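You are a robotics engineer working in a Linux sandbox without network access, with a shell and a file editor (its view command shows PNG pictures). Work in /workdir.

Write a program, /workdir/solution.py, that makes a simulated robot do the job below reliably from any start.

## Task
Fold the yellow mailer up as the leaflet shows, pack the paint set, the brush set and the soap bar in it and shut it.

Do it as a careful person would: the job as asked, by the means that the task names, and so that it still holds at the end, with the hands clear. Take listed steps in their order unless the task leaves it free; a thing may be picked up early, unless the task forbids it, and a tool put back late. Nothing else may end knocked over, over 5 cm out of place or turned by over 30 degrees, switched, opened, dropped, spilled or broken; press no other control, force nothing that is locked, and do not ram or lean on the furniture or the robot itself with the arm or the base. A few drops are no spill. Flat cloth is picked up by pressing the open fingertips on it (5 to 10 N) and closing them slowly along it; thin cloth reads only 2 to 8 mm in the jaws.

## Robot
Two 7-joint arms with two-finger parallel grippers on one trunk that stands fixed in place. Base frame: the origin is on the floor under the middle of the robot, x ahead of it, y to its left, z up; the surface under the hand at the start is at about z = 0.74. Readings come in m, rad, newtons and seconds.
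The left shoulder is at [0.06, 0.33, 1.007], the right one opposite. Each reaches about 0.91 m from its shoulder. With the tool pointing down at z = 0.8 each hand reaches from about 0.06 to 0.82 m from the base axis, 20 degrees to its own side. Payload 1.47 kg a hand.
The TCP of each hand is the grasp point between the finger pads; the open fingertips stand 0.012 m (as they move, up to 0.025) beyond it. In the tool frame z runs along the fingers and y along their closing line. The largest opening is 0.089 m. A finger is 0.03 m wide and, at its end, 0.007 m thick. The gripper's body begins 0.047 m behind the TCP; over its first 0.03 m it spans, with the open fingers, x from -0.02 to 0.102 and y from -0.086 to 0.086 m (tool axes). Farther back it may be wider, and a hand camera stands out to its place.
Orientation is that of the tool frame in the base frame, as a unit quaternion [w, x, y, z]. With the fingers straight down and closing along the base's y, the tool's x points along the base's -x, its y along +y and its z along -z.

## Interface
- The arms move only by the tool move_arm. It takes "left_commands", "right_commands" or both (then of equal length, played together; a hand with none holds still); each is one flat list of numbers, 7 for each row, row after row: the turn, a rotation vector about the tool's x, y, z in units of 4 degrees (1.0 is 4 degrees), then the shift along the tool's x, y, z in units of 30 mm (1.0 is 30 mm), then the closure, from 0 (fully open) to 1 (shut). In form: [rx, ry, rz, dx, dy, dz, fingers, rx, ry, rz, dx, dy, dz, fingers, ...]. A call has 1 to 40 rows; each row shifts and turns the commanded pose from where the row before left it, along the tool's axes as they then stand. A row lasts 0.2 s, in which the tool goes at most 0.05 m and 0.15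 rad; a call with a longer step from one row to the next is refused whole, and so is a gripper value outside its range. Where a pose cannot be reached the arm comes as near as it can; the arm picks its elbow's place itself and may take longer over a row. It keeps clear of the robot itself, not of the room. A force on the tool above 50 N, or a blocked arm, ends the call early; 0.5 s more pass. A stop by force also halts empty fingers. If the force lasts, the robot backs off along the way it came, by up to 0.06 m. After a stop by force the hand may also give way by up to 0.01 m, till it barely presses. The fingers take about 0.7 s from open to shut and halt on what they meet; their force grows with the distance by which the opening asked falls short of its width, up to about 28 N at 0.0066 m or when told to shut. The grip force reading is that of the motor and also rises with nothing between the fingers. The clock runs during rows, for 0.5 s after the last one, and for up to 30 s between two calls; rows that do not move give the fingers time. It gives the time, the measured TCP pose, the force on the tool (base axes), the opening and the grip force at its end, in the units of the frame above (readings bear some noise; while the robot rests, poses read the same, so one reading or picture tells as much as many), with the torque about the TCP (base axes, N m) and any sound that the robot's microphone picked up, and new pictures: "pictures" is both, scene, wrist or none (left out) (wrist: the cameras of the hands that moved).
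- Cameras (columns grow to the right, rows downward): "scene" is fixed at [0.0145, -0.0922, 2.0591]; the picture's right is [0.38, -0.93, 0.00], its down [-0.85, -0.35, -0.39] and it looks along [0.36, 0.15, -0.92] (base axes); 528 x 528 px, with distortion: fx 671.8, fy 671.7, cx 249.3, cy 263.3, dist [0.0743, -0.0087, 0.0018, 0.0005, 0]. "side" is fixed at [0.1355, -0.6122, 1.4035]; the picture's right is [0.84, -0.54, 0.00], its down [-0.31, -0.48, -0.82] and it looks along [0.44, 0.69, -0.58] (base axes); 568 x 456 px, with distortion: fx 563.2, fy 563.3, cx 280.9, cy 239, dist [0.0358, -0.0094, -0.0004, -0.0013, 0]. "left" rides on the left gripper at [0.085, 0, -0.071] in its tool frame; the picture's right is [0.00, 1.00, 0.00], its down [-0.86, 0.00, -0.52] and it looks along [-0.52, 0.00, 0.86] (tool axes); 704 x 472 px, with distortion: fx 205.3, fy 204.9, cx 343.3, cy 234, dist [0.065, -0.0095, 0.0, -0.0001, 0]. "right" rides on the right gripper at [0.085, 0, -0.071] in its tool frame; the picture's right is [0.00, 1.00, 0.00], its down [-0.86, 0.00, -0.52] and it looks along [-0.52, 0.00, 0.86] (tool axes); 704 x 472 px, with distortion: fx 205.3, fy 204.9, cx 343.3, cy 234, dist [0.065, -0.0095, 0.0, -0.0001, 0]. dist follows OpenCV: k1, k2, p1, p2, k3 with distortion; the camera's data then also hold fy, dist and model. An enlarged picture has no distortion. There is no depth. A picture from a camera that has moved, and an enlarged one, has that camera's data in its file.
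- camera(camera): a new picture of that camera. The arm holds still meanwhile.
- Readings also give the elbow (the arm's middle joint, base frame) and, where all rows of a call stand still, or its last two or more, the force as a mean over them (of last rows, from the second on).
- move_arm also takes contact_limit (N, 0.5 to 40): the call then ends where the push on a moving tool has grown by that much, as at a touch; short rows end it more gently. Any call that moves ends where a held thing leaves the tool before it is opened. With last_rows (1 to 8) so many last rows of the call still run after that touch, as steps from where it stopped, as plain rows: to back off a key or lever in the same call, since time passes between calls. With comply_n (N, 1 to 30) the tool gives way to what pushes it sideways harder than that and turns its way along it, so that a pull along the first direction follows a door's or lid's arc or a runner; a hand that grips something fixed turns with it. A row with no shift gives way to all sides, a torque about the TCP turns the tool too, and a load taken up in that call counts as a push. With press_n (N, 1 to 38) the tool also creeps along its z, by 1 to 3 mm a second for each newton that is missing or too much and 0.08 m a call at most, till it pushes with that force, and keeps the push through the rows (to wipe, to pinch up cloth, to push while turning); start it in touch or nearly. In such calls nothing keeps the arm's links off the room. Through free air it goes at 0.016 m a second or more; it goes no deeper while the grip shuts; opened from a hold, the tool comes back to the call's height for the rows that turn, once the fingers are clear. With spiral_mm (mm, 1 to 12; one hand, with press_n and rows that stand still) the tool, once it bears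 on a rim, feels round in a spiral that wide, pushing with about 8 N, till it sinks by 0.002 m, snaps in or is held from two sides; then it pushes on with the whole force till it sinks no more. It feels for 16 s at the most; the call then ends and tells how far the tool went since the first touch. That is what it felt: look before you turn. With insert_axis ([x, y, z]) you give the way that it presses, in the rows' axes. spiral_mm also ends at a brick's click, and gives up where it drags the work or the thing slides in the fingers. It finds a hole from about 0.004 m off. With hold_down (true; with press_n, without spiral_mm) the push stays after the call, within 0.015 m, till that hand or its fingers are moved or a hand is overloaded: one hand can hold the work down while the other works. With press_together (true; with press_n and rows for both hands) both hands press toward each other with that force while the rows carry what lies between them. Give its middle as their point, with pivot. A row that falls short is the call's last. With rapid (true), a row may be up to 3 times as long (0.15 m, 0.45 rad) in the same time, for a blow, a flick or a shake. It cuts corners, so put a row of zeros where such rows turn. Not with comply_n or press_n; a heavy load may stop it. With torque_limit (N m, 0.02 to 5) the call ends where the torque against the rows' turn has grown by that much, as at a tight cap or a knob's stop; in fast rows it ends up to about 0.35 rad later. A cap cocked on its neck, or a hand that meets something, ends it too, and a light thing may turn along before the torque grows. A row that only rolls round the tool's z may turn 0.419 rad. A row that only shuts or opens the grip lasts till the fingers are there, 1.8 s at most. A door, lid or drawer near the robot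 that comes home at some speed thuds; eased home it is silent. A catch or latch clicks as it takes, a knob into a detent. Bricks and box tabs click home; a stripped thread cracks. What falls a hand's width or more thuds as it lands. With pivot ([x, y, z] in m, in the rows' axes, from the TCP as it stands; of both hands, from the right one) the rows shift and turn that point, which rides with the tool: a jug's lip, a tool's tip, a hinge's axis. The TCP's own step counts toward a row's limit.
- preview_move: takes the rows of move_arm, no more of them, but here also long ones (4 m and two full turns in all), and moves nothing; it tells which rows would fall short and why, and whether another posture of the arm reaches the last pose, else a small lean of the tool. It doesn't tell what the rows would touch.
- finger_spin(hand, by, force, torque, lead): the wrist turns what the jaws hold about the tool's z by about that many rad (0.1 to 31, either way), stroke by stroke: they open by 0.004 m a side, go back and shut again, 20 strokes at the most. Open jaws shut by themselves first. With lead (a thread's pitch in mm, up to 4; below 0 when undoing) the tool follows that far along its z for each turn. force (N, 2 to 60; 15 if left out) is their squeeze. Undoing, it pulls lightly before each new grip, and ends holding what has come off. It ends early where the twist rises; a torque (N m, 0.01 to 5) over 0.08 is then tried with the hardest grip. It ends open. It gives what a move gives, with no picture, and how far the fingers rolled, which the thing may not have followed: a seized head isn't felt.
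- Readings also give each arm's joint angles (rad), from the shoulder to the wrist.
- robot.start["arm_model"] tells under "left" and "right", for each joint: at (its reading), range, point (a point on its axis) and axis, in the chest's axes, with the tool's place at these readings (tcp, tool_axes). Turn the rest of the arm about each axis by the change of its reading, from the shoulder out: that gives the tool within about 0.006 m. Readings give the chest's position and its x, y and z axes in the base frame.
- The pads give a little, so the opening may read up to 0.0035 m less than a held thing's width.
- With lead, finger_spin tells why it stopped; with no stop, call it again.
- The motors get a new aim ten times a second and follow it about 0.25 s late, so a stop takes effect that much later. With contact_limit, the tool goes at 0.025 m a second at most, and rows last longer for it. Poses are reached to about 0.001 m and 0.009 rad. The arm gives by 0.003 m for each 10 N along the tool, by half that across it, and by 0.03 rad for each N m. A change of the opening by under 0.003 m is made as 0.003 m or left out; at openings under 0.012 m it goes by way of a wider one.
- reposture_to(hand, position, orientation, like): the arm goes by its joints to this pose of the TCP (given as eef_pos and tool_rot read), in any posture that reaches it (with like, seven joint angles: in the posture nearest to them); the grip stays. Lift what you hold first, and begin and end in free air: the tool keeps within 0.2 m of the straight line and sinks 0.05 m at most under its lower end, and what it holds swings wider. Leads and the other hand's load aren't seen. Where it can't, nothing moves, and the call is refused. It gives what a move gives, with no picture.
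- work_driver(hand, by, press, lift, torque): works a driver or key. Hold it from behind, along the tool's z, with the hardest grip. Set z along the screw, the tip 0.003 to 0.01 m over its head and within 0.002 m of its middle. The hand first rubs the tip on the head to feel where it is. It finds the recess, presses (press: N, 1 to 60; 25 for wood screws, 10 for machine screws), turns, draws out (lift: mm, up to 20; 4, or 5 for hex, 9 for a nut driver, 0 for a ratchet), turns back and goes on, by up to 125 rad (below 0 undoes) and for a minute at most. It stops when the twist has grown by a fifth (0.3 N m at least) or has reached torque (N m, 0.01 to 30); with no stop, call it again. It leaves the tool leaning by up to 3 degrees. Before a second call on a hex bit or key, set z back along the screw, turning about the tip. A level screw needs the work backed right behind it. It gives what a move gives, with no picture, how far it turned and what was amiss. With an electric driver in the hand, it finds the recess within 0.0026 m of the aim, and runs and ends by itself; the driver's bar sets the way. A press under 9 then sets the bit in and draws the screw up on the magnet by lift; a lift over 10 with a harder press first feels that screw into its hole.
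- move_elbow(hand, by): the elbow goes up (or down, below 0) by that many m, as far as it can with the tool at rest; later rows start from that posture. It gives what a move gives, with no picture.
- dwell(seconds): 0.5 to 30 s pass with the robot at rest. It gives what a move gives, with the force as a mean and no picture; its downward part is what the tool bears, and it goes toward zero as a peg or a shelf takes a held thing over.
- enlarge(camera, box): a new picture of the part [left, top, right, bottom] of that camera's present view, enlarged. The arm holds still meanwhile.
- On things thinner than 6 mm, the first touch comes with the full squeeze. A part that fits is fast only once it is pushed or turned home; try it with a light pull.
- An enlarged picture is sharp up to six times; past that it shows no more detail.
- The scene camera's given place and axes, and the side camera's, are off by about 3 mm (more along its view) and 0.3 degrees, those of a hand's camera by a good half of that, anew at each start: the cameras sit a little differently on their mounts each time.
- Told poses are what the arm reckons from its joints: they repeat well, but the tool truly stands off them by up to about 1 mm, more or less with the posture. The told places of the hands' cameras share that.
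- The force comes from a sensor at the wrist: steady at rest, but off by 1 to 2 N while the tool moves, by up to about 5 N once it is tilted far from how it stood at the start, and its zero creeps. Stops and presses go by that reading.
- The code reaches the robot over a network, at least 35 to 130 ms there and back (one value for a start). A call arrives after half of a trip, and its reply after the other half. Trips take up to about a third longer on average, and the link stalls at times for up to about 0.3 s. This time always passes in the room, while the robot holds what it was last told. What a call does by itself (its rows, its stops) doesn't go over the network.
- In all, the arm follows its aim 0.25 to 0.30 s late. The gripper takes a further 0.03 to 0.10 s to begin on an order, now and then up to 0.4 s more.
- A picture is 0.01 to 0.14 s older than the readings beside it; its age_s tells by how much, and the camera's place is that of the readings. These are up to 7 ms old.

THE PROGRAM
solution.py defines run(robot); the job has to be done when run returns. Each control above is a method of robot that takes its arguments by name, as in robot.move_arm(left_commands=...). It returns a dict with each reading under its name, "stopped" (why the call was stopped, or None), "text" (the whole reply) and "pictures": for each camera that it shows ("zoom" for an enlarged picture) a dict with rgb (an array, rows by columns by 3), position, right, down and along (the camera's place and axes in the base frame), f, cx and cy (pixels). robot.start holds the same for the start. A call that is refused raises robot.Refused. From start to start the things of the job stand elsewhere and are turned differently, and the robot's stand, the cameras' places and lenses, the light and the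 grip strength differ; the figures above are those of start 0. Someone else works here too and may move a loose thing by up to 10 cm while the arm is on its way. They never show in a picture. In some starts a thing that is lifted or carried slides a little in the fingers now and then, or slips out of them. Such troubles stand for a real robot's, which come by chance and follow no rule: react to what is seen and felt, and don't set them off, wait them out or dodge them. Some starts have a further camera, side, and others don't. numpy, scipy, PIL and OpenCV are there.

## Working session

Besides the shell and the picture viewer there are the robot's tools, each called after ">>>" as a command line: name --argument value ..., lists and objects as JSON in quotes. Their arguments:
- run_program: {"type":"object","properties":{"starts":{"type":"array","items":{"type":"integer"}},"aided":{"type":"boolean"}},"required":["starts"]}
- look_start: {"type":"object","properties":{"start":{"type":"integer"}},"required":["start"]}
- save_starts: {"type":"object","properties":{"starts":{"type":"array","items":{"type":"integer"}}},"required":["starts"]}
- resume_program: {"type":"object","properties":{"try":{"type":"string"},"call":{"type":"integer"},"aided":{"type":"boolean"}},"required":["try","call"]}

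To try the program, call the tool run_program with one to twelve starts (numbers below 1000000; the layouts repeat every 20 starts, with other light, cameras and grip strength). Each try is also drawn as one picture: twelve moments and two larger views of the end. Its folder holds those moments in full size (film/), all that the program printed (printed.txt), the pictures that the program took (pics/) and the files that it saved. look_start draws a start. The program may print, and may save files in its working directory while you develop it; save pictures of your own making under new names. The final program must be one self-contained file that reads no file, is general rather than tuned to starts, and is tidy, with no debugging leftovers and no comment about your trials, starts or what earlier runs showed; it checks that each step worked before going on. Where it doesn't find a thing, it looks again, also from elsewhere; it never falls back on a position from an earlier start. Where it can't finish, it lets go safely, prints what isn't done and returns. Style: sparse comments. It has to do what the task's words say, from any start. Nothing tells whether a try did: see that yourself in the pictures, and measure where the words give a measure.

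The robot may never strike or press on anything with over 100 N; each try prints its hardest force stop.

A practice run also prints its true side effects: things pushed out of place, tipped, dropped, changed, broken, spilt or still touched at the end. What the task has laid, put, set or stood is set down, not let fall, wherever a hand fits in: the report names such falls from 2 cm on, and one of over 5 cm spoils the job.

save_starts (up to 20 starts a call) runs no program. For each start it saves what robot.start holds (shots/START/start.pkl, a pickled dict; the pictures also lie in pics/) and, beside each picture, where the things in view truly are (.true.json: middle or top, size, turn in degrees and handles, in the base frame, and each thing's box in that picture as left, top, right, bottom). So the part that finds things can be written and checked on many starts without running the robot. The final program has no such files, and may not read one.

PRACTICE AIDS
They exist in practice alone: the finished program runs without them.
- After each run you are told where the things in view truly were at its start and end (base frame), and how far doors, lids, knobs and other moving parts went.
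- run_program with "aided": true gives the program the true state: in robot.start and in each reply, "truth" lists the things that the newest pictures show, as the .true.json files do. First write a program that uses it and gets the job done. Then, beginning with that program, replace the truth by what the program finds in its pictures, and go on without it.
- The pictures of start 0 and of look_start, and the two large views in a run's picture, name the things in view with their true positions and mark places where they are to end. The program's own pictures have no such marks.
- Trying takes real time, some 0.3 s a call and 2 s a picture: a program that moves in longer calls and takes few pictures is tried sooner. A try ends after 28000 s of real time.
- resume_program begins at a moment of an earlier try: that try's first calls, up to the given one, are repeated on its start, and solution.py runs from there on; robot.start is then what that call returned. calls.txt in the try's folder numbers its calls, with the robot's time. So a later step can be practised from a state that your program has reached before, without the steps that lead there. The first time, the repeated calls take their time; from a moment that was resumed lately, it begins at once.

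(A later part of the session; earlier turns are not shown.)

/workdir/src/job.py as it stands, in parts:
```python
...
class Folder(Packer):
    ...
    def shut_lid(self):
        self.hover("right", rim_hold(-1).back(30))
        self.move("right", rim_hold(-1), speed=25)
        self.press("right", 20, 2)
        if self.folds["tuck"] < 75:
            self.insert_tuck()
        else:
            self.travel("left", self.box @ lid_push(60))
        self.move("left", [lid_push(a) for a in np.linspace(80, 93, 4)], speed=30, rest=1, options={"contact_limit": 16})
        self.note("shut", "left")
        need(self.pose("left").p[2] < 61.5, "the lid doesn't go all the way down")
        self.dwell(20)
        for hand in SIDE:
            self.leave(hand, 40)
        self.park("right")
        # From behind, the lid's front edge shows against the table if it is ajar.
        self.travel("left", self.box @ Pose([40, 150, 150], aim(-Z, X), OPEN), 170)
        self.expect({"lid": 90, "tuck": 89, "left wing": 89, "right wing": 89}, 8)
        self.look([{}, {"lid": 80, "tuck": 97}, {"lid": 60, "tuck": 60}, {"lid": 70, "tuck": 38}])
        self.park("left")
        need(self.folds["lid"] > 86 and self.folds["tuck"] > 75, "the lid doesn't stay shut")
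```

```bash
cd /workdir && tail -14 runs/100_start86/log.txt; grep -h "shut #" runs/097*/log.txt runs/090*/log.txt | cut -c1-90
```

```text
 #35 t827 r [ 528.4 -106.5   61.2] e[ 4.4 -0.2 11.9] a1.0 F[-1.3  0.  15.8] g89.1 
 #36 t828 r [ 527.7 -106.4   60.6] e[ 5.4 -0.1 12.8] a1.1 F[-1.6 -0.8 19. ] g89.7 
   crease #41 l [-47.1  59.6 127.6] g3.2 F[-1.5  0.4  0.8]
   crease #43 l [-77.5  59.7  93.3] g2.9 F[-1.9 -1.7  1.9]
   crease #45 l [-52.2  59.7 148.3] g3.2 F[ 0.7 -1.4 -0.1]
  look #51 0.91 [527.9  -2.    0.7] err [ 0.9 -1.  -0.3]  li:86/90 lt:93 lid:43 ri:86/90 rt:93/90 tuck:50
     seen {'lid': np.float64(42.5), 'tuck': np.float64(49.3), 'back': np.float64(91.1)} wing z [0.528, 0.082, 0.833]
   down #53 l [-29.2  47.7 137.2] g66.3 F[0.  0.2 0. ]
   tuck #56 l [-17.1  47.4 122.1] g38.8 F[-3.6  0.2  2.7] r [  -2.3 -104.2   60.5] g90.1 F[-1.3  0.4 17.3] [527.  -1.   1.] lw:87.9 lid:47.1 rw:87.9 tuck:116.4 TAB v85.3 z0.2
   in #59 l [-37.9  47.5  83.5] g38.4 F[-1.9 -0.7  2.2] r [  -2.3 -104.1   60.4] g90.1 F[-1.   0.7 17.3] [527.  -1.   1.] lw:88.6 lid:71.9 rw:88.6 tuck:105.1 TAB v85.3 z0.2
   shut #62 l [-57.3  47.6  58.3] g66.3 F[0.3 0.7 3.3] r [  -2.2 -103.8   60.4] g90.1 F[-1.2  0.9 17.5] [527.  -1.   1.] lw:89.0 lid:90.7 rw:89.0 tuck:88.9 TAB v85.3 z0.2
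  look #70 0.97 [527.9  -1.    0.5] err [ 0.9 -0.  -0.5]  li:86/90 lt:93 ri:86/90 rt:93/90
     seen {'lid': np.float64(90.4), 'tuck': np.float64(89.0), 'back': np.float64(91.3)} wing z [0.526, 0.081, 0.779]
== done 71 mishaps []
   shut #416 l [-56.9  48.8  57.1] g66.2 F[1.2 0.  3.1]
   shut #473 l [-57.   48.3  57.1] g65.9 F[1.2 0.6 3.1]
   shut #416 l [-57.2  47.8  58.1] g66.5 F[0.6 0.8 3.2]
   shut #415 l [-57.1  47.6  57.6] g65.9 F[-1.  -0.8  3.5]
   shut #429 l [-56.5  47.5  58.5] g66.4 F[-0.4  1.1  5. ]
   shut #416 l [-57.4  47.7  58.4] g66.8 F[0.4 0.5 3.7]
   shut #520 l [-54.7  48.2  62.5] g67.6 F[0.3 3.5 9.1]
   shut #576 l [-57.9  47.4  58.2] g66.3 F[-1.  -0.1  2.3]
   shut #407 l [-57.9  48.1  57.6] g66.8 F[1.  1.4 2.7]
   shut #430 l [-56.2  48.2  58.1] g66.4 F[1.  0.1 2.8]
   shut #478 l [-57.3  48.   58. ] g66.7 F[0.1 1.  4.3]
   shut #443 l [-57.2  47.4  57.6] g66.0 F[-0.3 -0.2  2.3]
   shut #433 l [-40.4  47.2  83.7] g78.1 F[16.4  2.1 26.5]
   shut #427 l [-55.6  48.   59. ] g66.5 F[-0.2  0.6  4.1] r [  -1.8 -103.    60.9] g89.7 
   shut #484 l [-56.6  48.5  57.8] g66.0 F[0.5 0.6 3.3] r [  -2.2 -102.9   60.3] g89.6 F[-
   shut #426 l [-56.4  47.4  57.7] g66.8 F[-0.3  0.3  2.8] r [  -1.6 -103.6   60.8] g89.6 
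   shut #521 l [-56.6  47.7  58.1] g67.0 F[ 0.4 -0.1  3.6] r [  -2.5 -103.    60.9] g89.5 
   shut #427 l [-56.6  48.1  57.7] g66.8 F[-0.7  1.4  4.3] r [  -2.9 -103.5   60.9] g89.6 
   shut #463 l [-57.2  47.6  57.9] g66.8 F[0.  1.3 3.2] r [  -1.1 -103.5   60.5] g89.7 F[-
   shut #444 l [-56.8  47.9  58.2] g66.8 F[0.6 0.2 2. ] r [  -1.1 -103.5   61.1] g89.7 F[-
   shut #441 l [-56.7  48.2  58.1] g66.3 F[0.5 0.9 4.3] r [  -2.2 -105.1   60.8] g89.7 F[-
   shut #475 l [-56.7  48.5  58.2] g66.8 F[0.1 0.8 3.8] r [  -1.5 -103.8   61.5] g89.6 F[-
   shut #429 l [-56.   48.4  58.5] g66.7 F[0.2 1.  2.7] r [  -0.9 -104.2   60.3] g89.6 F[-
   shut #495 l [-56.4  48.   58. ] g66.3 F[0.7 0.1 3.2] r [  -1.2 -103.    60.6] g89.7 F[ 
   shut #499 l [-56.3  47.6  58. ] g66.9 F[-0.3  1.4  4. ] r [  -1.3 -103.4   60.7] g90.1 
```

```bash
cd /workdir && sed -i 's/self.folds\["lid"\] > 86 and/self.folds["lid"] > 87.5 and/' src/job.py && ./mkfinal && cp solution.py /tmp/final_101.py && rm -rf /tmp/src_101 && cp -r src /tmp/src_101
```

```text
1498 lines
```

>>> run_program --starts '[112,113,114,115,116,117,118,119,120,121,122,123]'

```text
start 112: the program ran to its end; ended at 867 s after 394 calls; force stops 0; side effects: none; picture: runs/101_start112/film.png
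truly, at the start (base frame, m): yellow mailer middle [0.544, 0.092, 0.741], turned -122.0 degrees; paint set middle [0.507, 0.473, 0.749], turned 18.0 degrees; yellow mailer inside top [0.548, 0.089, 0.743], turned -122.0 degrees; brush set middle [0.47, -0.236, 0.748], turned 122.0 degrees; soap bar middle [0.627, 0.465, 0.749], turned -31.0 degrees; yellow mailer right wall top middle [0.46, -0.044, 0.741], turned to 0.0 degrees (shut 90.0, open 0.0); yellow mailer right outer wall middle [0.478, -0.015, 0.741], turned to 0.0 degrees (shut 90.0, open 0.0); yellow mailer right inner wall middle [0.442, -0.073, 0.741], turned to 0.0 degrees (shut 90.0, open 0.0); yellow mailer right front ear middle [0.404, 0.04, 0.741], turned to -0.0 degrees (shut 90.0, open 0.0); yellow mailer right back ear middle [0.56, -0.057, 0.741], turned to 0.0 degrees (shut 90.0, open 0.0); yellow mailer front wall middle [0.466, 0.141, 0.741], turned to 0.0 degrees (shut 90.0, open 0.0); yellow mailer back wall middle [0.623, 0.042, 0.741], turned to -0.0 degrees (shut 90.0, open 0.0); yellow mailer right lid wing middle [0.646, -0.096, 0.741], turned to 0.0 degrees (shut 90.0, open 0.0); yellow mailer lid middle [0.701, -0.006, 0.741], turned to -0.0 degrees (shut 90.0, open 0.0); yellow mailer left front ear middle [0.528, 0.24, 0.741], turned to -0.0 degrees (shut 90.0, open 0.0); yellow mailer left outer wall middle [0.61, 0.198, 0.741], turned to 0.0 degrees (shut 90.0, open 0.0)
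truly, at the end (base frame, m): yellow mailer middle [0.529, -0.004, 0.741], turned -89.0 degrees; paint set middle [0.525, 0.012, 0.752], turned -179.0 degrees; yellow mailer inside top [0.533, -0.004, 0.743], turned -89.0 degrees; brush set middle [0.518, -0.006, 0.769], turned 90.0 degrees; soap bar middle [0.515, -0.057, 0.752], turned 179.0 degrees; yellow mailer right wall top middle [0.53, -0.094, 0.804], turned to 92.8 degrees (shut 90.0, open 0.0); yellow mailer left wall top middle [0.527, 0.086, 0.804], turned to 93.3 degrees (shut 90.0, open 0.0); yellow mailer right front ear middle [0.496, -0.095, 0.772], turned to 89.5 degrees (shut 90.0, open 0.0); yellow mailer left front ear middle [0.493, 0.085, 0.772], turned to 89.5 degrees (shut 90.0, open 0.0); yellow mailer right outer wall middle [0.53, -0.098, 0.773], turned to 89.6 degrees (shut 90.0, open 0.0); yellow mailer left outer wall middle [0.527, 0.089, 0.773], turned to 89.6 degrees (shut 90.0, open 0.0); yellow mailer right lid wing middle [0.531, -0.087, 0.779], turned to 89.0 degrees (shut 90.0, open 0.0); yellow mailer right inner wall middle [0.53, -0.091, 0.773], turned to 86.6 degrees (shut 90.0, open 0.0); yellow mailer left lid wing middle [0.527, 0.078, 0.779], turned to 89.0 degrees (shut 90.0, open 0.0); yellow mailer left inner wall middle [0.527, 0.082, 0.773], turned to 86.0 degrees (shut 90.0, open 0.0); yellow mailer right back ear middle [0.564, -0.094, 0.771], turned to 89.6 degrees (shut 90.0, open 0.0)
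truly, parts that move: yellow mailer right wall top turns from 90 (shut) to 0 (open) degrees: 0 at the start, -0.1 to 98.1 on the way, 92.8 at the end; yellow mailer right outer wall turns from 90 (shut) to 0 (open) degrees: 0 at the start, 0 to 93.2 on the way, 89.6 at the end; yellow mailer right inner wall turns from 90 (shut) to 0 (open) degrees: 0 at the start, 0 to 109.3 on the way, 86.6 at the end; yellow mailer right front ear turns from 90 (shut) to 0 (open) degrees: -0 at the start, -0.4 to 148.1 on the way, 89.5 at the end; yellow mailer right back ear turns from 90 (shut) to 0 (open) degrees: 0 at the start, -1.2 to 152.2 on the way, 89.6 at the end; yellow mailer front wall turns from 90 (shut) to 0 (open) degrees: 0 at the start, 0 to 133.5 on the way, 89.2 at the end; yellow mailer back wall turns from 90 (shut) to 0 (open) degrees: -0 at the start, -0 to 136.5 on the way, 91.2 at the end; yellow mailer right lid wing turns from 90 (shut) to 0 (open) degrees: 0 at the start, 0 to 95.5 on the way, 89 at the end
pack: stopped in row 20 (left hand): the held thing left the tool; the commanded pose is now the measured one
The mailer is packed and shut.

start 113: the program ran to its end; ended at 917 s after 453 calls; force stops 0; side effects: none; picture: runs/101_start113/film.png
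truly, at the start (base frame, m): yellow mailer middle [0.402, -0.009, 0.741], turned -65.0 degrees; paint set middle [0.495, 0.432, 0.749], turned 66.0 degrees; yellow mailer inside top [0.406, -0.007, 0.743], turned -65.0 degrees; brush set middle [0.376, -0.388, 0.748], turned -108.0 degrees; soap bar middle [0.515, 0.271, 0.749], turned -168.0 degrees; yellow mailer right outer wall middle [0.455, -0.122, 0.741], turned to 0.0 degrees (shut 90.0, open 0.0); yellow mailer right wall top middle [0.47, -0.153, 0.741], turned to 0.0 degrees (shut 90.0, open 0.0); yellow mailer right back ear middle [0.535, -0.076, 0.741], turned to 0.0 degrees (shut 90.0, open 0.0); yellow mailer right inner wall middle [0.485, -0.184, 0.741], turned to 0.0 degrees (shut 90.0, open 0.0); yellow mailer right front ear middle [0.369, -0.154, 0.741], turned to -0.0 degrees (shut 90.0, open 0.0); yellow mailer back wall middle [0.486, 0.031, 0.741], turned to -0.0 degrees (shut 90.0, open 0.0); yellow mailer front wall middle [0.318, -0.048, 0.741], turned to 0.0 degrees (shut 90.0, open 0.0); yellow mailer right lid wing middle [0.615, -0.025, 0.741], turned to 0.0 degrees (shut 90.0, open 0.0); yellow mailer lid middle [0.569, 0.07, 0.741], turned to -0.0 degrees (shut 90.0, open 0.0); yellow mailer left outer wall middle [0.349, 0.105, 0.741], turned to 0.0 degrees (shut 90.0, open 0.0); yellow mailer left back ear middle [0.435, 0.137, 0.741], turned to 0.0 degrees (shut 90.0, open 0.0)
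truly, at the end (base frame, m): yellow mailer middle [0.526, -0.005, 0.741], turned -91.0 degrees; paint set middle [0.527, 0.013, 0.752], turned 179.0 degrees; yellow mailer inside top [0.53, -0.005, 0.743], turned -91.0 degrees; brush set middle [0.513, -0.006, 0.769], turned 89.0 degrees; soap bar middle [0.517, -0.055, 0.752], turned -1.0 degrees; yellow mailer right wall top middle [0.524, -0.095, 0.804], turned to 93.0 degrees (shut 90.0, open 0.0); yellow mailer left wall top middle [0.527, 0.085, 0.804], turned to 93.0 degrees (shut 90.0, open 0.0); yellow mailer right front ear middle [0.49, -0.094, 0.772], turned to 89.5 degrees (shut 90.0, open 0.0); yellow mailer right outer wall middle [0.524, -0.098, 0.773], turned to 89.6 degrees (shut 90.0, open 0.0); yellow mailer left front ear middle [0.492, 0.086, 0.772], turned to 89.5 degrees (shut 90.0, open 0.0); yellow mailer right lid wing middle [0.525, -0.087, 0.779], turned to 89.0 degrees (shut 90.0, open 0.0); yellow mailer right inner wall middle [0.524, -0.091, 0.773], turned to 86.4 degrees (shut 90.0, open 0.0); yellow mailer left outer wall middle [0.527, 0.089, 0.773], turned to 89.6 degrees (shut 90.0, open 0.0); yellow mailer left lid wing middle [0.527, 0.078, 0.779], turned to 89.0 degrees (shut 90.0, open 0.0); yellow mailer left inner wall middle [0.527, 0.082, 0.773], turned to 86.3 degrees (shut 90.0, open 0.0); yellow mailer right back ear middle [0.558, -0.095, 0.771], turned to 89.6 degrees (shut 90.0, open 0.0)
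truly, parts that move: yellow mailer right outer wall turns from 90 (shut) to 0 (open) degrees: 0 at the start, 0 to 92.6 on the way, 89.6 at the end; yellow mailer right wall top turns from 90 (shut) to 0 (open) degrees: 0 at the start, -0.1 to 98.3 on the way, 93 at the end; yellow mailer right back ear turns from 90 (shut) to 0 (open) degrees: 0 at the start, -1.2 to 151.1 on the way, 89.6 at the end; yellow mailer right inner wall turns from 90 (shut) to 0 (open) degrees: 0 at the start, 0 to 109.1 on the way, 86.4 at the end; yellow mailer right front ear turns from 90 (shut) to 0 (open) degrees: -0 at the start, -0.1 to 149.9 on the way, 89.5 at the end; yellow mailer back wall turns from 90 (shut) to 0 (open) degrees: -0 at the start, -0 to 136.3 on the way, 91.2 at the end; yellow mailer front wall turns from 90 (shut) to 0 (open) degrees: 0 at the start, 0 to 134.1 on the way, 89.2 at the end; yellow mailer right lid wing turns from 90 (shut) to 0 (open) degrees: 0 at the start, -0.1 to 94.6 on the way, 89 at the end
pack: stopped in row 14 (left hand): the held thing left the tool; the commanded pose is now the measured one
pack: stopped in row 15 (left hand): the held thing left the tool; the commanded pose is now the measured one
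The mailer is packed and shut.

start 114: the program ran to its end; ended at 958 s after 456 calls; force stops 0; side effects: none; picture: runs/101_start114/film.png
truly, at the start (base frame, m): yellow mailer middle [0.505, -0.097, 0.741], turned -102.0 degrees; paint set middle [0.479, 0.232, 0.749], turned -24.0 degrees; yellow mailer inside top [0.508, -0.098, 0.743], turned -102.0 degrees; brush set middle [0.543, -0.395, 0.748], turned -138.0 degrees; soap bar middle [0.65, 0.273, 0.749], turned 123.0 degrees; yellow mailer right front ear middle [0.39, -0.192, 0.741], turned to -0.0 degrees (shut 90.0, open 0.0); yellow mailer right outer wall middle [0.478, -0.219, 0.741], turned to 0.0 degrees (shut 90.0, open 0.0); yellow mailer right wall top middle [0.471, -0.253, 0.741], turned to 0.0 degrees (shut 90.0, open 0.0); yellow mailer right inner wall middle [0.464, -0.287, 0.741], turned to 0.0 degrees (shut 90.0, open 0.0); yellow mailer left front ear middle [0.44, 0.037, 0.741], turned to -0.0 degrees (shut 90.0, open 0.0); yellow mailer left inner wall middle [0.545, 0.093, 0.741], turned to 0.0 degrees (shut 90.0, open 0.0); yellow mailer left wall top middle [0.538, 0.06, 0.741], turned to 0.0 degrees (shut 90.0, open 0.0); yellow mailer front wall middle [0.414, -0.077, 0.741], turned to 0.0 degrees (shut 90.0, open 0.0); yellow mailer left outer wall middle [0.531, 0.025, 0.741], turned to 0.0 degrees (shut 90.0, open 0.0); yellow mailer right back ear middle [0.57, -0.231, 0.741], turned to 0.0 degrees (shut 90.0, open 0.0); yellow mailer back wall middle [0.596, -0.116, 0.741], turned to -0.0 degrees (shut 90.0, open 0.0)
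truly, at the end (base frame, m): yellow mailer middle [0.526, 0.001, 0.741], turned -91.0 degrees; paint set middle [0.524, 0.019, 0.752], turned 180.0 degrees; yellow mailer inside top [0.53, 0.001, 0.743], turned -91.0 degrees; brush set middle [0.512, -0.001, 0.769], turned 90.0 degrees; soap bar middle [0.518, -0.048, 0.752], turned 179.0 degrees; yellow mailer left wall top middle [0.527, 0.091, 0.804], turned to 92.9 degrees (shut 90.0, open 0.0); yellow mailer right wall top middle [0.525, -0.089, 0.804], turned to 92.9 degrees (shut 90.0, open 0.0); yellow mailer left front ear middle [0.492, 0.091, 0.772], turned to 89.5 degrees (shut 90.0, open 0.0); yellow mailer right front ear middle [0.49, -0.089, 0.772], turned to 89.5 degrees (shut 90.0, open 0.0); yellow mailer left outer wall middle [0.527, 0.094, 0.773], turned to 89.6 degrees (shut 90.0, open 0.0); yellow mailer right outer wall middle [0.525, -0.093, 0.773], turned to 89.6 degrees (shut 90.0, open 0.0); yellow mailer left lid wing middle [0.526, 0.083, 0.779], turned to 89.0 degrees (shut 90.0, open 0.0); yellow mailer right lid wing middle [0.525, -0.082, 0.779], turned to 89.0 degrees (shut 90.0, open 0.0); yellow mailer left inner wall middle [0.527, 0.087, 0.773], turned to 86.4 degrees (shut 90.0, open 0.0); yellow mailer right inner wall middle [0.525, -0.086, 0.773], turned to 86.5 degrees (shut 90.0, open 0.0); yellow mailer left back ear middle [0.56, 0.091, 0.771], turned to 89.6 degrees (shut 90.0, open 0.0)
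truly, parts that move: yellow mailer right front ear turns from 90 (shut) to 0 (open) degrees: -0 at the start, -0.3 to 149.8 on the way, 89.5 at the end; yellow mailer right outer wall turns from 90 (shut) to 0 (open) degrees: 0 at the start, 0 to 92.5 on the way, 89.6 at the end; yellow mailer right wall top turns from 90 (shut) to 0 (open) degrees: 0 at the start, -0.1 to 98.3 on the way, 92.9 at the end; yellow mailer right inner wall turns from 90 (shut) to 0 (open) degrees: 0 at the start, 0 to 109.1 on the way, 86.5 at the end; yellow mailer left front ear turns from 90 (shut) to 0 (open) degrees: -0 at the start, -0.3 to 148.8 on the way, 89.5 at the end; yellow mailer left inner wall turns from 90 (shut) to 0 (open) degrees: 0 at the start, 0 to 109.4 on the way, 86.4 at the end; yellow mailer left wall top turns from 90 (shut) to 0 (open) degrees: 0 at the start, 0 to 98.4 on the way, 92.9 at the end; yellow mailer front wall turns from 90 (shut) to 0 (open) degrees: 0 at the start, 0 to 134.4 on the way, 89.2 at the end
pack: stopped in row 6 (left hand): the held thing left the tool; the commanded pose is now the measured one
The mailer is packed and shut.

start 115: the program ran to its end; ended at 828 s after 392 calls; force stops 0; side effects: none; picture: runs/101_start115/film.png
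truly, at the start (base frame, m): yellow mailer middle [0.558, 0.07, 0.741], turned -85.0 degrees; paint set middle [0.697, 0.336, 0.749], turned 89.0 degrees; yellow mailer inside top [0.562, 0.07, 0.743], turned -85.0 degrees; brush set middle [0.516, -0.281, 0.748], turned -173.0 degrees; soap bar middle [0.584, 0.476, 0.749], turned 77.0 degrees; yellow mailer right front ear middle [0.476, -0.055, 0.741], turned to -0.0 degrees (shut 90.0, open 0.0); yellow mailer right inner wall middle [0.574, -0.124, 0.741], turned to 0.0 degrees (shut 90.0, open 0.0); yellow mailer right wall top middle [0.571, -0.09, 0.741], turned to 0.0 degrees (shut 90.0, open 0.0); yellow mailer left front ear middle [0.458, 0.179, 0.741], turned to -0.0 degrees (shut 90.0, open 0.0); yellow mailer right outer wall middle [0.568, -0.055, 0.741], turned to 0.0 degrees (shut 90.0, open 0.0); yellow mailer left wall top middle [0.545, 0.229, 0.741], turned to 0.0 degrees (shut 90.0, open 0.0); yellow mailer left inner wall middle [0.543, 0.263, 0.741], turned to 0.0 degrees (shut 90.0, open 0.0); yellow mailer left outer wall middle [0.548, 0.194, 0.741], turned to 0.0 degrees (shut 90.0, open 0.0); yellow mailer front wall middle [0.466, 0.062, 0.741], turned to 0.0 degrees (shut 90.0, open 0.0); yellow mailer right back ear middle [0.659, -0.04, 0.741], turned to 0.0 degrees (shut 90.0, open 0.0); yellow mailer left back ear middle [0.64, 0.194, 0.741], turned to 0.0 degrees (shut 90.0, open 0.0)
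truly, at the end (base frame, m): yellow mailer middle [0.526, 0.001, 0.741], turned -89.0 degrees; paint set middle [0.526, 0.019, 0.752], turned -179.0 degrees; yellow mailer inside top [0.53, 0.001, 0.743], turned -89.0 degrees; brush set middle [0.513, -0.003, 0.769], turned 92.0 degrees; soap bar middle [0.52, -0.05, 0.752], turned -179.0 degrees; yellow mailer left wall top middle [0.524, 0.091, 0.804], turned to 93.0 degrees (shut 90.0, open 0.0); yellow mailer right wall top middle [0.529, -0.089, 0.804], turned to 92.9 degrees (shut 90.0, open 0.0); yellow mailer left front ear middle [0.49, 0.09, 0.772], turned to 89.5 degrees (shut 90.0, open 0.0); yellow mailer right front ear middle [0.494, -0.09, 0.772], turned to 89.5 degrees (shut 90.0, open 0.0); yellow mailer left outer wall middle [0.524, 0.094, 0.773], turned to 89.6 degrees (shut 90.0, open 0.0); yellow mailer right outer wall middle [0.529, -0.093, 0.773], turned to 89.6 degrees (shut 90.0, open 0.0); yellow mailer left lid wing middle [0.525, 0.083, 0.779], turned to 89.0 degrees (shut 90.0, open 0.0); yellow mailer left inner wall middle [0.525, 0.087, 0.773], turned to 86.4 degrees (shut 90.0, open 0.0); yellow mailer right lid wing middle [0.528, -0.081, 0.779], turned to 89.0 degrees (shut 90.0, open 0.0); yellow mailer right inner wall middle [0.528, -0.085, 0.773], turned to 86.5 degrees (shut 90.0, open 0.0); yellow mailer left back ear middle [0.558, 0.092, 0.771], turned to 89.6 degrees (shut 90.0, open 0.0)
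truly, parts that move: yellow mailer right front ear turns from 90 (shut) to 0 (open) degrees: -0 at the start, -0.6 to 149.2 on the way, 89.5 at the end; yellow mailer right inner wall turns from 90 (shut) to 0 (open) degrees: 0 at the start, 0 to 108.6 on the way, 86.5 at the end; yellow mailer right wall top turns from 90 (shut) to 0 (open) degrees: 0 at the start, 0 to 98.3 on the way, 92.9 at the end; yellow mailer left front ear turns from 90 (shut) to 0 (open) degrees: -0 at the start, -0.6 to 150.1 on the way, 89.5 at the end; yellow mailer right outer wall turns from 90 (shut) to 0 (open) degrees: 0 at the start, 0 to 92.9 on the way, 89.6 at the end; yellow mailer left wall top turns from 90 (shut) to 0 (open) degrees: 0 at the start, 0 to 98.4 on the way, 93 at the end; yellow mailer left inner wall turns from 90 (shut) to 0 (open) degrees: 0 at the start, 0 to 109.5 on the way, 86.4 at the end; yellow mailer left outer wall turns from 90 (shut) to 0 (open) degrees: 0 at the start, 0 to 90.4 on the way, 89.6 at the end
The mailer is packed and shut.

start 116: the program ran to its end; ended at 809 s after 376 calls; force stops 0; side effects: none; picture: runs/101_start116/film.png
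truly, at the start (base frame, m): yellow mailer middle [0.392, 0.094, 0.741], turned -99.0 degrees; paint set middle [0.55, 0.302, 0.749], turned 77.0 degrees; yellow mailer inside top [0.396, 0.093, 0.743], turned -99.0 degrees; brush set middle [0.417, -0.283, 0.748], turned -87.0 degrees; soap bar middle [0.521, 0.431, 0.749], turned -153.0 degrees; yellow mailer right outer wall middle [0.372, -0.029, 0.741], turned to 0.0 degrees (shut 90.0, open 0.0); yellow mailer right wall top middle [0.367, -0.064, 0.741], turned to 0.0 degrees (shut 90.0, open 0.0); yellow mailer right back ear middle [0.464, -0.037, 0.741], turned to 0.0 degrees (shut 90.0, open 0.0); yellow mailer right inner wall middle [0.361, -0.098, 0.741], turned to 0.0 degrees (shut 90.0, open 0.0); yellow mailer left inner wall middle [0.423, 0.286, 0.741], turned to 0.0 degrees (shut 90.0, open 0.0); yellow mailer right front ear middle [0.283, -0.007, 0.741], turned to -0.0 degrees (shut 90.0, open 0.0); yellow mailer left wall top middle [0.418, 0.252, 0.741], turned to 0.0 degrees (shut 90.0, open 0.0); yellow mailer back wall middle [0.484, 0.079, 0.741], turned to -0.0 degrees (shut 90.0, open 0.0); yellow mailer left back ear middle [0.502, 0.195, 0.741], turned to 0.0 degrees (shut 90.0, open 0.0); yellow mailer left outer wall middle [0.412, 0.217, 0.741], turned to 0.0 degrees (shut 90.0, open 0.0); yellow mailer front wall middle [0.301, 0.109, 0.741], turned to 0.0 degrees (shut 90.0, open 0.0)
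truly, at the end (base frame, m): yellow mailer middle [0.523, -0.002, 0.741], turned -89.0 degrees; paint set middle [0.523, 0.015, 0.752], turned -179.0 degrees; yellow mailer inside top [0.527, -0.002, 0.743], turned -89.0 degrees; brush set middle [0.51, -0.006, 0.769], turned 91.0 degrees; soap bar middle [0.515, -0.054, 0.752], turned 1.0 degrees; yellow mailer right wall top middle [0.524, -0.092, 0.804], turned to 93.0 degrees (shut 90.0, open 0.0); yellow mailer left wall top middle [0.522, 0.088, 0.804], turned to 93.1 degrees (shut 90.0, open 0.0); yellow mailer right front ear middle [0.49, -0.093, 0.772], turned to 89.5 degrees (shut 90.0, open 0.0); yellow mailer left front ear middle [0.487, 0.088, 0.772], turned to 89.5 degrees (shut 90.0, open 0.0); yellow mailer right outer wall middle [0.524, -0.095, 0.773], turned to 89.6 degrees (shut 90.0, open 0.0); yellow mailer left outer wall middle [0.522, 0.092, 0.773], turned to 89.6 degrees (shut 90.0, open 0.0); yellow mailer right lid wing middle [0.524, -0.084, 0.779], turned to 89.0 degrees (shut 90.0, open 0.0); yellow mailer right inner wall middle [0.524, -0.088, 0.773], turned to 86.3 degrees (shut 90.0, open 0.0); yellow mailer left lid wing middle [0.522, 0.08, 0.779], turned to 89.0 degrees (shut 90.0, open 0.0); yellow mailer left inner wall middle [0.522, 0.084, 0.773], turned to 86.3 degrees (shut 90.0, open 0.0); yellow mailer right back ear middle [0.558, -0.092, 0.771], turned to 89.6 degrees (shut 90.0, open 0.0)
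truly, parts that move: yellow mailer right outer wall turns from 90 (shut) to 0 (open) degrees: 0 at the start, 0 to 92.9 on the way, 89.6 at the end; yellow mailer right wall top turns from 90 (shut) to 0 (open) degrees: 0 at the start, 0 to 98.2 on the way, 93 at the end; yellow mailer right back ear turns from 90 (shut) to 0 (open) degrees: 0 at the start, -1.3 to 152.1 on the way, 89.6 at the end; yellow mailer right inner wall turns from 90 (shut) to 0 (open) degrees: 0 at the start, 0 to 108.9 on the way, 86.3 at the end; yellow mailer left inner wall turns from 90 (shut) to 0 (open) degrees: 0 at the start, 0 to 108.9 on the way, 86.3 at the end; yellow mailer right front ear turns from 90 (shut) to 0 (open) degrees: -0 at the start, -0.3 to 149.4 on the way, 89.5 at the end; yellow mailer left wall top turns from 90 (shut) to 0 (open) degrees: 0 at the start, -0.1 to 98.6 on the way, 93.1 at the end; yellow mailer back wall turns from 90 (shut) to 0 (open) degrees: -0 at the start, -0 to 136.1 on the way, 91.2 at the end
The mailer is packed and shut.

start 117: the program ran to its end; ended at 887 s after 423 calls; force stops 0; side effects: none; picture: runs/101_start117/film.png
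truly, at the start (base frame, m): yellow mailer middle [0.474, 0.013, 0.741], turned -60.0 degrees; paint set middle [0.462, 0.258, 0.749], turned 58.0 degrees; yellow mailer inside top [0.477, 0.015, 0.743], turned -60.0 degrees; brush set middle [0.459, -0.476, 0.748], turned -21.0 degrees; soap bar middle [0.602, 0.367, 0.749], turned 167.0 degrees; yellow mailer right front ear middle [0.453, -0.135, 0.741], turned to -0.0 degrees (shut 90.0, open 0.0); yellow mailer right outer wall middle [0.536, -0.095, 0.741], turned to 0.0 degrees (shut 90.0, open 0.0); yellow mailer right wall top middle [0.554, -0.125, 0.741], turned to 0.0 degrees (shut 90.0, open 0.0); yellow mailer front wall middle [0.393, -0.034, 0.741], turned to 0.0 degrees (shut 90.0, open 0.0); yellow mailer right inner wall middle [0.571, -0.155, 0.741], turned to 0.0 degrees (shut 90.0, open 0.0); yellow mailer left inner wall middle [0.376, 0.181, 0.741], turned to 0.0 degrees (shut 90.0, open 0.0); yellow mailer left wall top middle [0.394, 0.151, 0.741], turned to 0.0 degrees (shut 90.0, open 0.0); yellow mailer right back ear middle [0.612, -0.043, 0.741], turned to 0.0 degrees (shut 90.0, open 0.0); yellow mailer left outer wall middle [0.411, 0.121, 0.741], turned to 0.0 degrees (shut 90.0, open 0.0); yellow mailer left back ear middle [0.494, 0.16, 0.741], turned to 0.0 degrees (shut 90.0, open 0.0); yellow mailer left front ear middle [0.336, 0.068, 0.741], turned to -0.0 degrees (shut 90.0, open 0.0)
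truly, at the end (base frame, m): yellow mailer middle [0.525, -0.001, 0.741], turned -89.0 degrees; paint set middle [0.527, 0.018, 0.752], turned -179.0 degrees; yellow mailer inside top [0.529, -0.001, 0.743], turned -89.0 degrees; brush set middle [0.514, -0.001, 0.769], turned -90.0 degrees; soap bar middle [0.52, -0.05, 0.752], turned 0.0 degrees; yellow mailer right wall top middle [0.526, -0.091, 0.804], turned to 92.9 degrees (shut 90.0, open 0.0); yellow mailer left wall top middle [0.524, 0.089, 0.804], turned to 93.0 degrees (shut 90.0, open 0.0); yellow mailer right front ear middle [0.491, -0.091, 0.772], turned to 89.5 degrees (shut 90.0, open 0.0); yellow mailer left front ear middle [0.49, 0.089, 0.772], turned to 89.5 degrees (shut 90.0, open 0.0); yellow mailer right outer wall middle [0.526, -0.094, 0.773], turned to 89.6 degrees (shut 90.0, open 0.0); yellow mailer left outer wall middle [0.524, 0.093, 0.773], turned to 89.6 degrees (shut 90.0, open 0.0); yellow mailer right lid wing middle [0.526, -0.083, 0.779], turned to 89.0 degrees (shut 90.0, open 0.0); yellow mailer right inner wall middle [0.526, -0.087, 0.773], turned to 86.5 degrees (shut 90.0, open 0.0); yellow mailer left lid wing middle [0.524, 0.081, 0.779], turned to 89.0 degrees (shut 90.0, open 0.0); yellow mailer left inner wall middle [0.524, 0.085, 0.773], turned to 86.4 degrees (shut 90.0, open 0.0); yellow mailer right back ear middle [0.559, -0.091, 0.771], turned to 89.6 degrees (shut 90.0, open 0.0)
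truly, parts that move: yellow mailer right front ear turns from 90 (shut) to 0 (open) degrees: -0 at the start, -0.3 to 149.5 on the way, 89.5 at the end; yellow mailer right outer wall turns from 90 (shut) to 0 (open) degrees: 0 at the start, 0 to 92.7 on the way, 89.6 at the end; yellow mailer right wall top turns from 90 (shut) to 0 (open) degrees: 0 at the start, -0.1 to 98.3 on the way, 92.9 at the end; yellow mailer front wall turns from 90 (shut) to 0 (open) degrees: 0 at the start, 0 to 134.3 on the way, 89.2 at the end; yellow mailer right inner wall turns from 90 (shut) to 0 (open) degrees: 0 at the start, 0 to 109.2 on the way, 86.5 at the end; yellow mailer left inner wall turns from 90 (shut) to 0 (open) degrees: 0 at the start, 0 to 109.6 on the way, 86.4 at the end; yellow mailer left wall top turns from 90 (shut) to 0 (open) degrees: 0 at the start, -0.1 to 98.4 on the way, 93 at the end; yellow mailer right back ear turns from 90 (shut) to 0 (open) degrees: 0 at the start, -1.3 to 151.8 on the way, 89.6 at the end
The mailer is packed and shut.

start 118: the program ran to its end; ended at 794 s after 373 calls; force stops 0; side effects: none; picture: runs/101_start118/film.png
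truly, at the start (base frame, m): yellow mailer middle [0.354, 0.093, 0.741], turned -93.0 degrees; paint set middle [0.39, 0.465, 0.749], turned 149.0 degrees; yellow mailer inside top [0.358, 0.093, 0.743], turned -93.0 degrees; brush set middle [0.336, -0.245, 0.748], turned -72.0 degrees; soap bar middle [0.651, 0.383, 0.749], turned 110.0 degrees; yellow mailer right back ear middle [0.44, -0.028, 0.741], turned to 0.0 degrees (shut 90.0, open 0.0); yellow mailer right lid wing middle [0.534, -0.021, 0.741], turned to 0.0 degrees (shut 90.0, open 0.0); yellow mailer right outer wall middle [0.348, -0.032, 0.741], turned to 0.0 degrees (shut 90.0, open 0.0); yellow mailer right wall top middle [0.346, -0.066, 0.741], turned to 0.0 degrees (shut 90.0, open 0.0); yellow mailer right inner wall middle [0.344, -0.101, 0.741], turned to 0.0 degrees (shut 90.0, open 0.0); yellow mailer left inner wall middle [0.363, 0.287, 0.741], turned to 0.0 degrees (shut 90.0, open 0.0); yellow mailer back wall middle [0.447, 0.089, 0.741], turned to -0.0 degrees (shut 90.0, open 0.0); yellow mailer lid middle [0.538, 0.084, 0.741], turned to -0.0 degrees (shut 90.0, open 0.0); yellow mailer left wall top middle [0.362, 0.253, 0.741], turned to 0.0 degrees (shut 90.0, open 0.0); yellow mailer left back ear middle [0.451, 0.206, 0.741], turned to 0.0 degrees (shut 90.0, open 0.0); yellow mailer left outer wall middle [0.36, 0.218, 0.741], turned to 0.0 degrees (shut 90.0, open 0.0)
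truly, at the end (base frame, m): yellow mailer middle [0.526, 0.001, 0.741], turned -90.0 degrees; paint set middle [0.526, 0.019, 0.752], turned 1.0 degrees; yellow mailer inside top [0.53, 0.001, 0.743], turned -90.0 degrees; brush set middle [0.516, -0.002, 0.769], turned -90.0 degrees; soap bar middle [0.521, -0.05, 0.752], turned 0.0 degrees; yellow mailer left wall top middle [0.526, 0.091, 0.804], turned to 93.1 degrees (shut 90.0, open 0.0); yellow mailer right wall top middle [0.526, -0.089, 0.804], turned to 92.9 degrees (shut 90.0, open 0.0); yellow mailer left front ear middle [0.491, 0.091, 0.772], turned to 89.5 degrees (shut 90.0, open 0.0); yellow mailer right front ear middle [0.491, -0.089, 0.772], turned to 89.5 degrees (shut 90.0, open 0.0); yellow mailer left outer wall middle [0.526, 0.095, 0.773], turned to 89.6 degrees (shut 90.0, open 0.0); yellow mailer right outer wall middle [0.526, -0.092, 0.773], turned to 89.6 degrees (shut 90.0, open 0.0); yellow mailer left lid wing middle [0.526, 0.084, 0.779], turned to 89.0 degrees (shut 90.0, open 0.0); yellow mailer left inner wall middle [0.526, 0.088, 0.773], turned to 86.3 degrees (shut 90.0, open 0.0); yellow mailer right lid wing middle [0.526, -0.081, 0.779], turned to 89.0 degrees (shut 90.0, open 0.0); yellow mailer right inner wall middle [0.526, -0.085, 0.773], turned to 86.5 degrees (shut 90.0, open 0.0); yellow mailer left back ear middle [0.559, 0.091, 0.771], turned to 89.6 degrees (shut 90.0, open 0.0)
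truly, parts that move: yellow mailer right back ear turns from 90 (shut) to 0 (open) degrees: 0 at the start, -1.2 to 151.4 on the way, 89.6 at the end; yellow mailer right lid wing turns from 90 (shut) to 0 (open) degrees: 0 at the start, -0.4 to 93.4 on the way, 89 at the end; yellow mailer right outer wall turns from 90 (shut) to 0 (open) degrees: 0 at the start, 0 to 92.2 on the way, 89.6 at the end; yellow mailer right wall top turns from 90 (shut) to 0 (open) degrees: 0 at the start, 0 to 98.2 on the way, 92.9 at the end; yellow mailer right inner wall turns from 90 (shut) to 0 (open) degrees: 0 at the start, 0 to 108.9 on the way, 86.5 at the end; yellow mailer left inner wall turns from 90 (shut) to 0 (open) degrees: 0 at the start, 0 to 109.4 on the way, 86.3 at the end; yellow mailer back wall turns from 90 (shut) to 0 (open) degrees: -0 at the start, -0.1 to 136.2 on the way, 91.2 at the end; yellow mailer lid turns from 90 (shut) to 0 (open) degrees: -0 at the start, -1.4 to 91 on the way, 91 at the end
The mailer is packed and shut.

start 119: the program ran to its end; ended at 959 s after 448 calls; force stops 0; side effects: none; picture: runs/101_start119/film.png
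truly, at the start (base frame, m): yellow mailer middle [0.563, 0.087, 0.741], turned -78.0 degrees; paint set middle [0.6, 0.406, 0.749], turned 152.0 degrees; yellow mailer inside top [0.567, 0.088, 0.743], turned -78.0 degrees; brush set middle [0.631, -0.227, 0.748], turned 127.0 degrees; soap bar middle [0.825, 0.364, 0.749], turned -159.0 degrees; yellow mailer right front ear middle [0.497, -0.046, 0.741], turned to -0.0 degrees (shut 90.0, open 0.0); yellow mailer right wall top middle [0.595, -0.069, 0.741], turned to 0.0 degrees (shut 90.0, open 0.0); yellow mailer right inner wall middle [0.602, -0.103, 0.741], turned to 0.0 degrees (shut 90.0, open 0.0); yellow mailer right outer wall middle [0.588, -0.035, 0.741], turned to 0.0 degrees (shut 90.0, open 0.0); yellow mailer left inner wall middle [0.523, 0.277, 0.741], turned to 0.0 degrees (shut 90.0, open 0.0); yellow mailer left wall top middle [0.53, 0.244, 0.741], turned to 0.0 degrees (shut 90.0, open 0.0); yellow mailer front wall middle [0.472, 0.069, 0.741], turned to 0.0 degrees (shut 90.0, open 0.0); yellow mailer left front ear middle [0.449, 0.184, 0.741], turned to -0.0 degrees (shut 90.0, open 0.0); yellow mailer left outer wall middle [0.537, 0.21, 0.741], turned to 0.0 degrees (shut 90.0, open 0.0); yellow mailer right back ear middle [0.676, -0.009, 0.741], turned to 0.0 degrees (shut 90.0, open 0.0); yellow mailer left back ear middle [0.629, 0.221, 0.741], turned to 0.0 degrees (shut 90.0, open 0.0)
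truly, at the end (base frame, m): yellow mailer middle [0.526, 0.0, 0.741], turned -91.0 degrees; paint set middle [0.526, 0.018, 0.752], turned 0.0 degrees; yellow mailer inside top [0.53, 0.0, 0.743], turned -91.0 degrees; brush set middle [0.515, -0.001, 0.769], turned 89.0 degrees; soap bar middle [0.519, -0.051, 0.752], turned 179.0 degrees; yellow mailer right wall top middle [0.525, -0.091, 0.804], turned to 92.5 degrees (shut 90.0, open 0.0); yellow mailer left wall top middle [0.527, 0.09, 0.804], turned to 93.3 degrees (shut 90.0, open 0.0); yellow mailer right front ear middle [0.49, -0.09, 0.772], turned to 89.5 degrees (shut 90.0, open 0.0); yellow mailer left front ear middle [0.492, 0.09, 0.772], turned to 89.5 degrees (shut 90.0, open 0.0); yellow mailer right outer wall middle [0.525, -0.094, 0.773], turned to 89.6 degrees (shut 90.0, open 0.0); yellow mailer left outer wall middle [0.527, 0.093, 0.773], turned to 89.6 degrees (shut 90.0, open 0.0); yellow mailer right lid wing middle [0.525, -0.083, 0.779], turned to 89.0 degrees (shut 90.0, open 0.0); yellow mailer right inner wall middle [0.525, -0.087, 0.773], turned to 86.9 degrees (shut 90.0, open 0.0); yellow mailer left lid wing middle [0.527, 0.082, 0.779], turned to 89.0 degrees (shut 90.0, open 0.0); yellow mailer left inner wall middle [0.527, 0.086, 0.773], turned to 86.1 degrees (shut 90.0, open 0.0); yellow mailer right back ear middle [0.558, -0.091, 0.771], turned to 89.6 degrees (shut 90.0, open 0.0)
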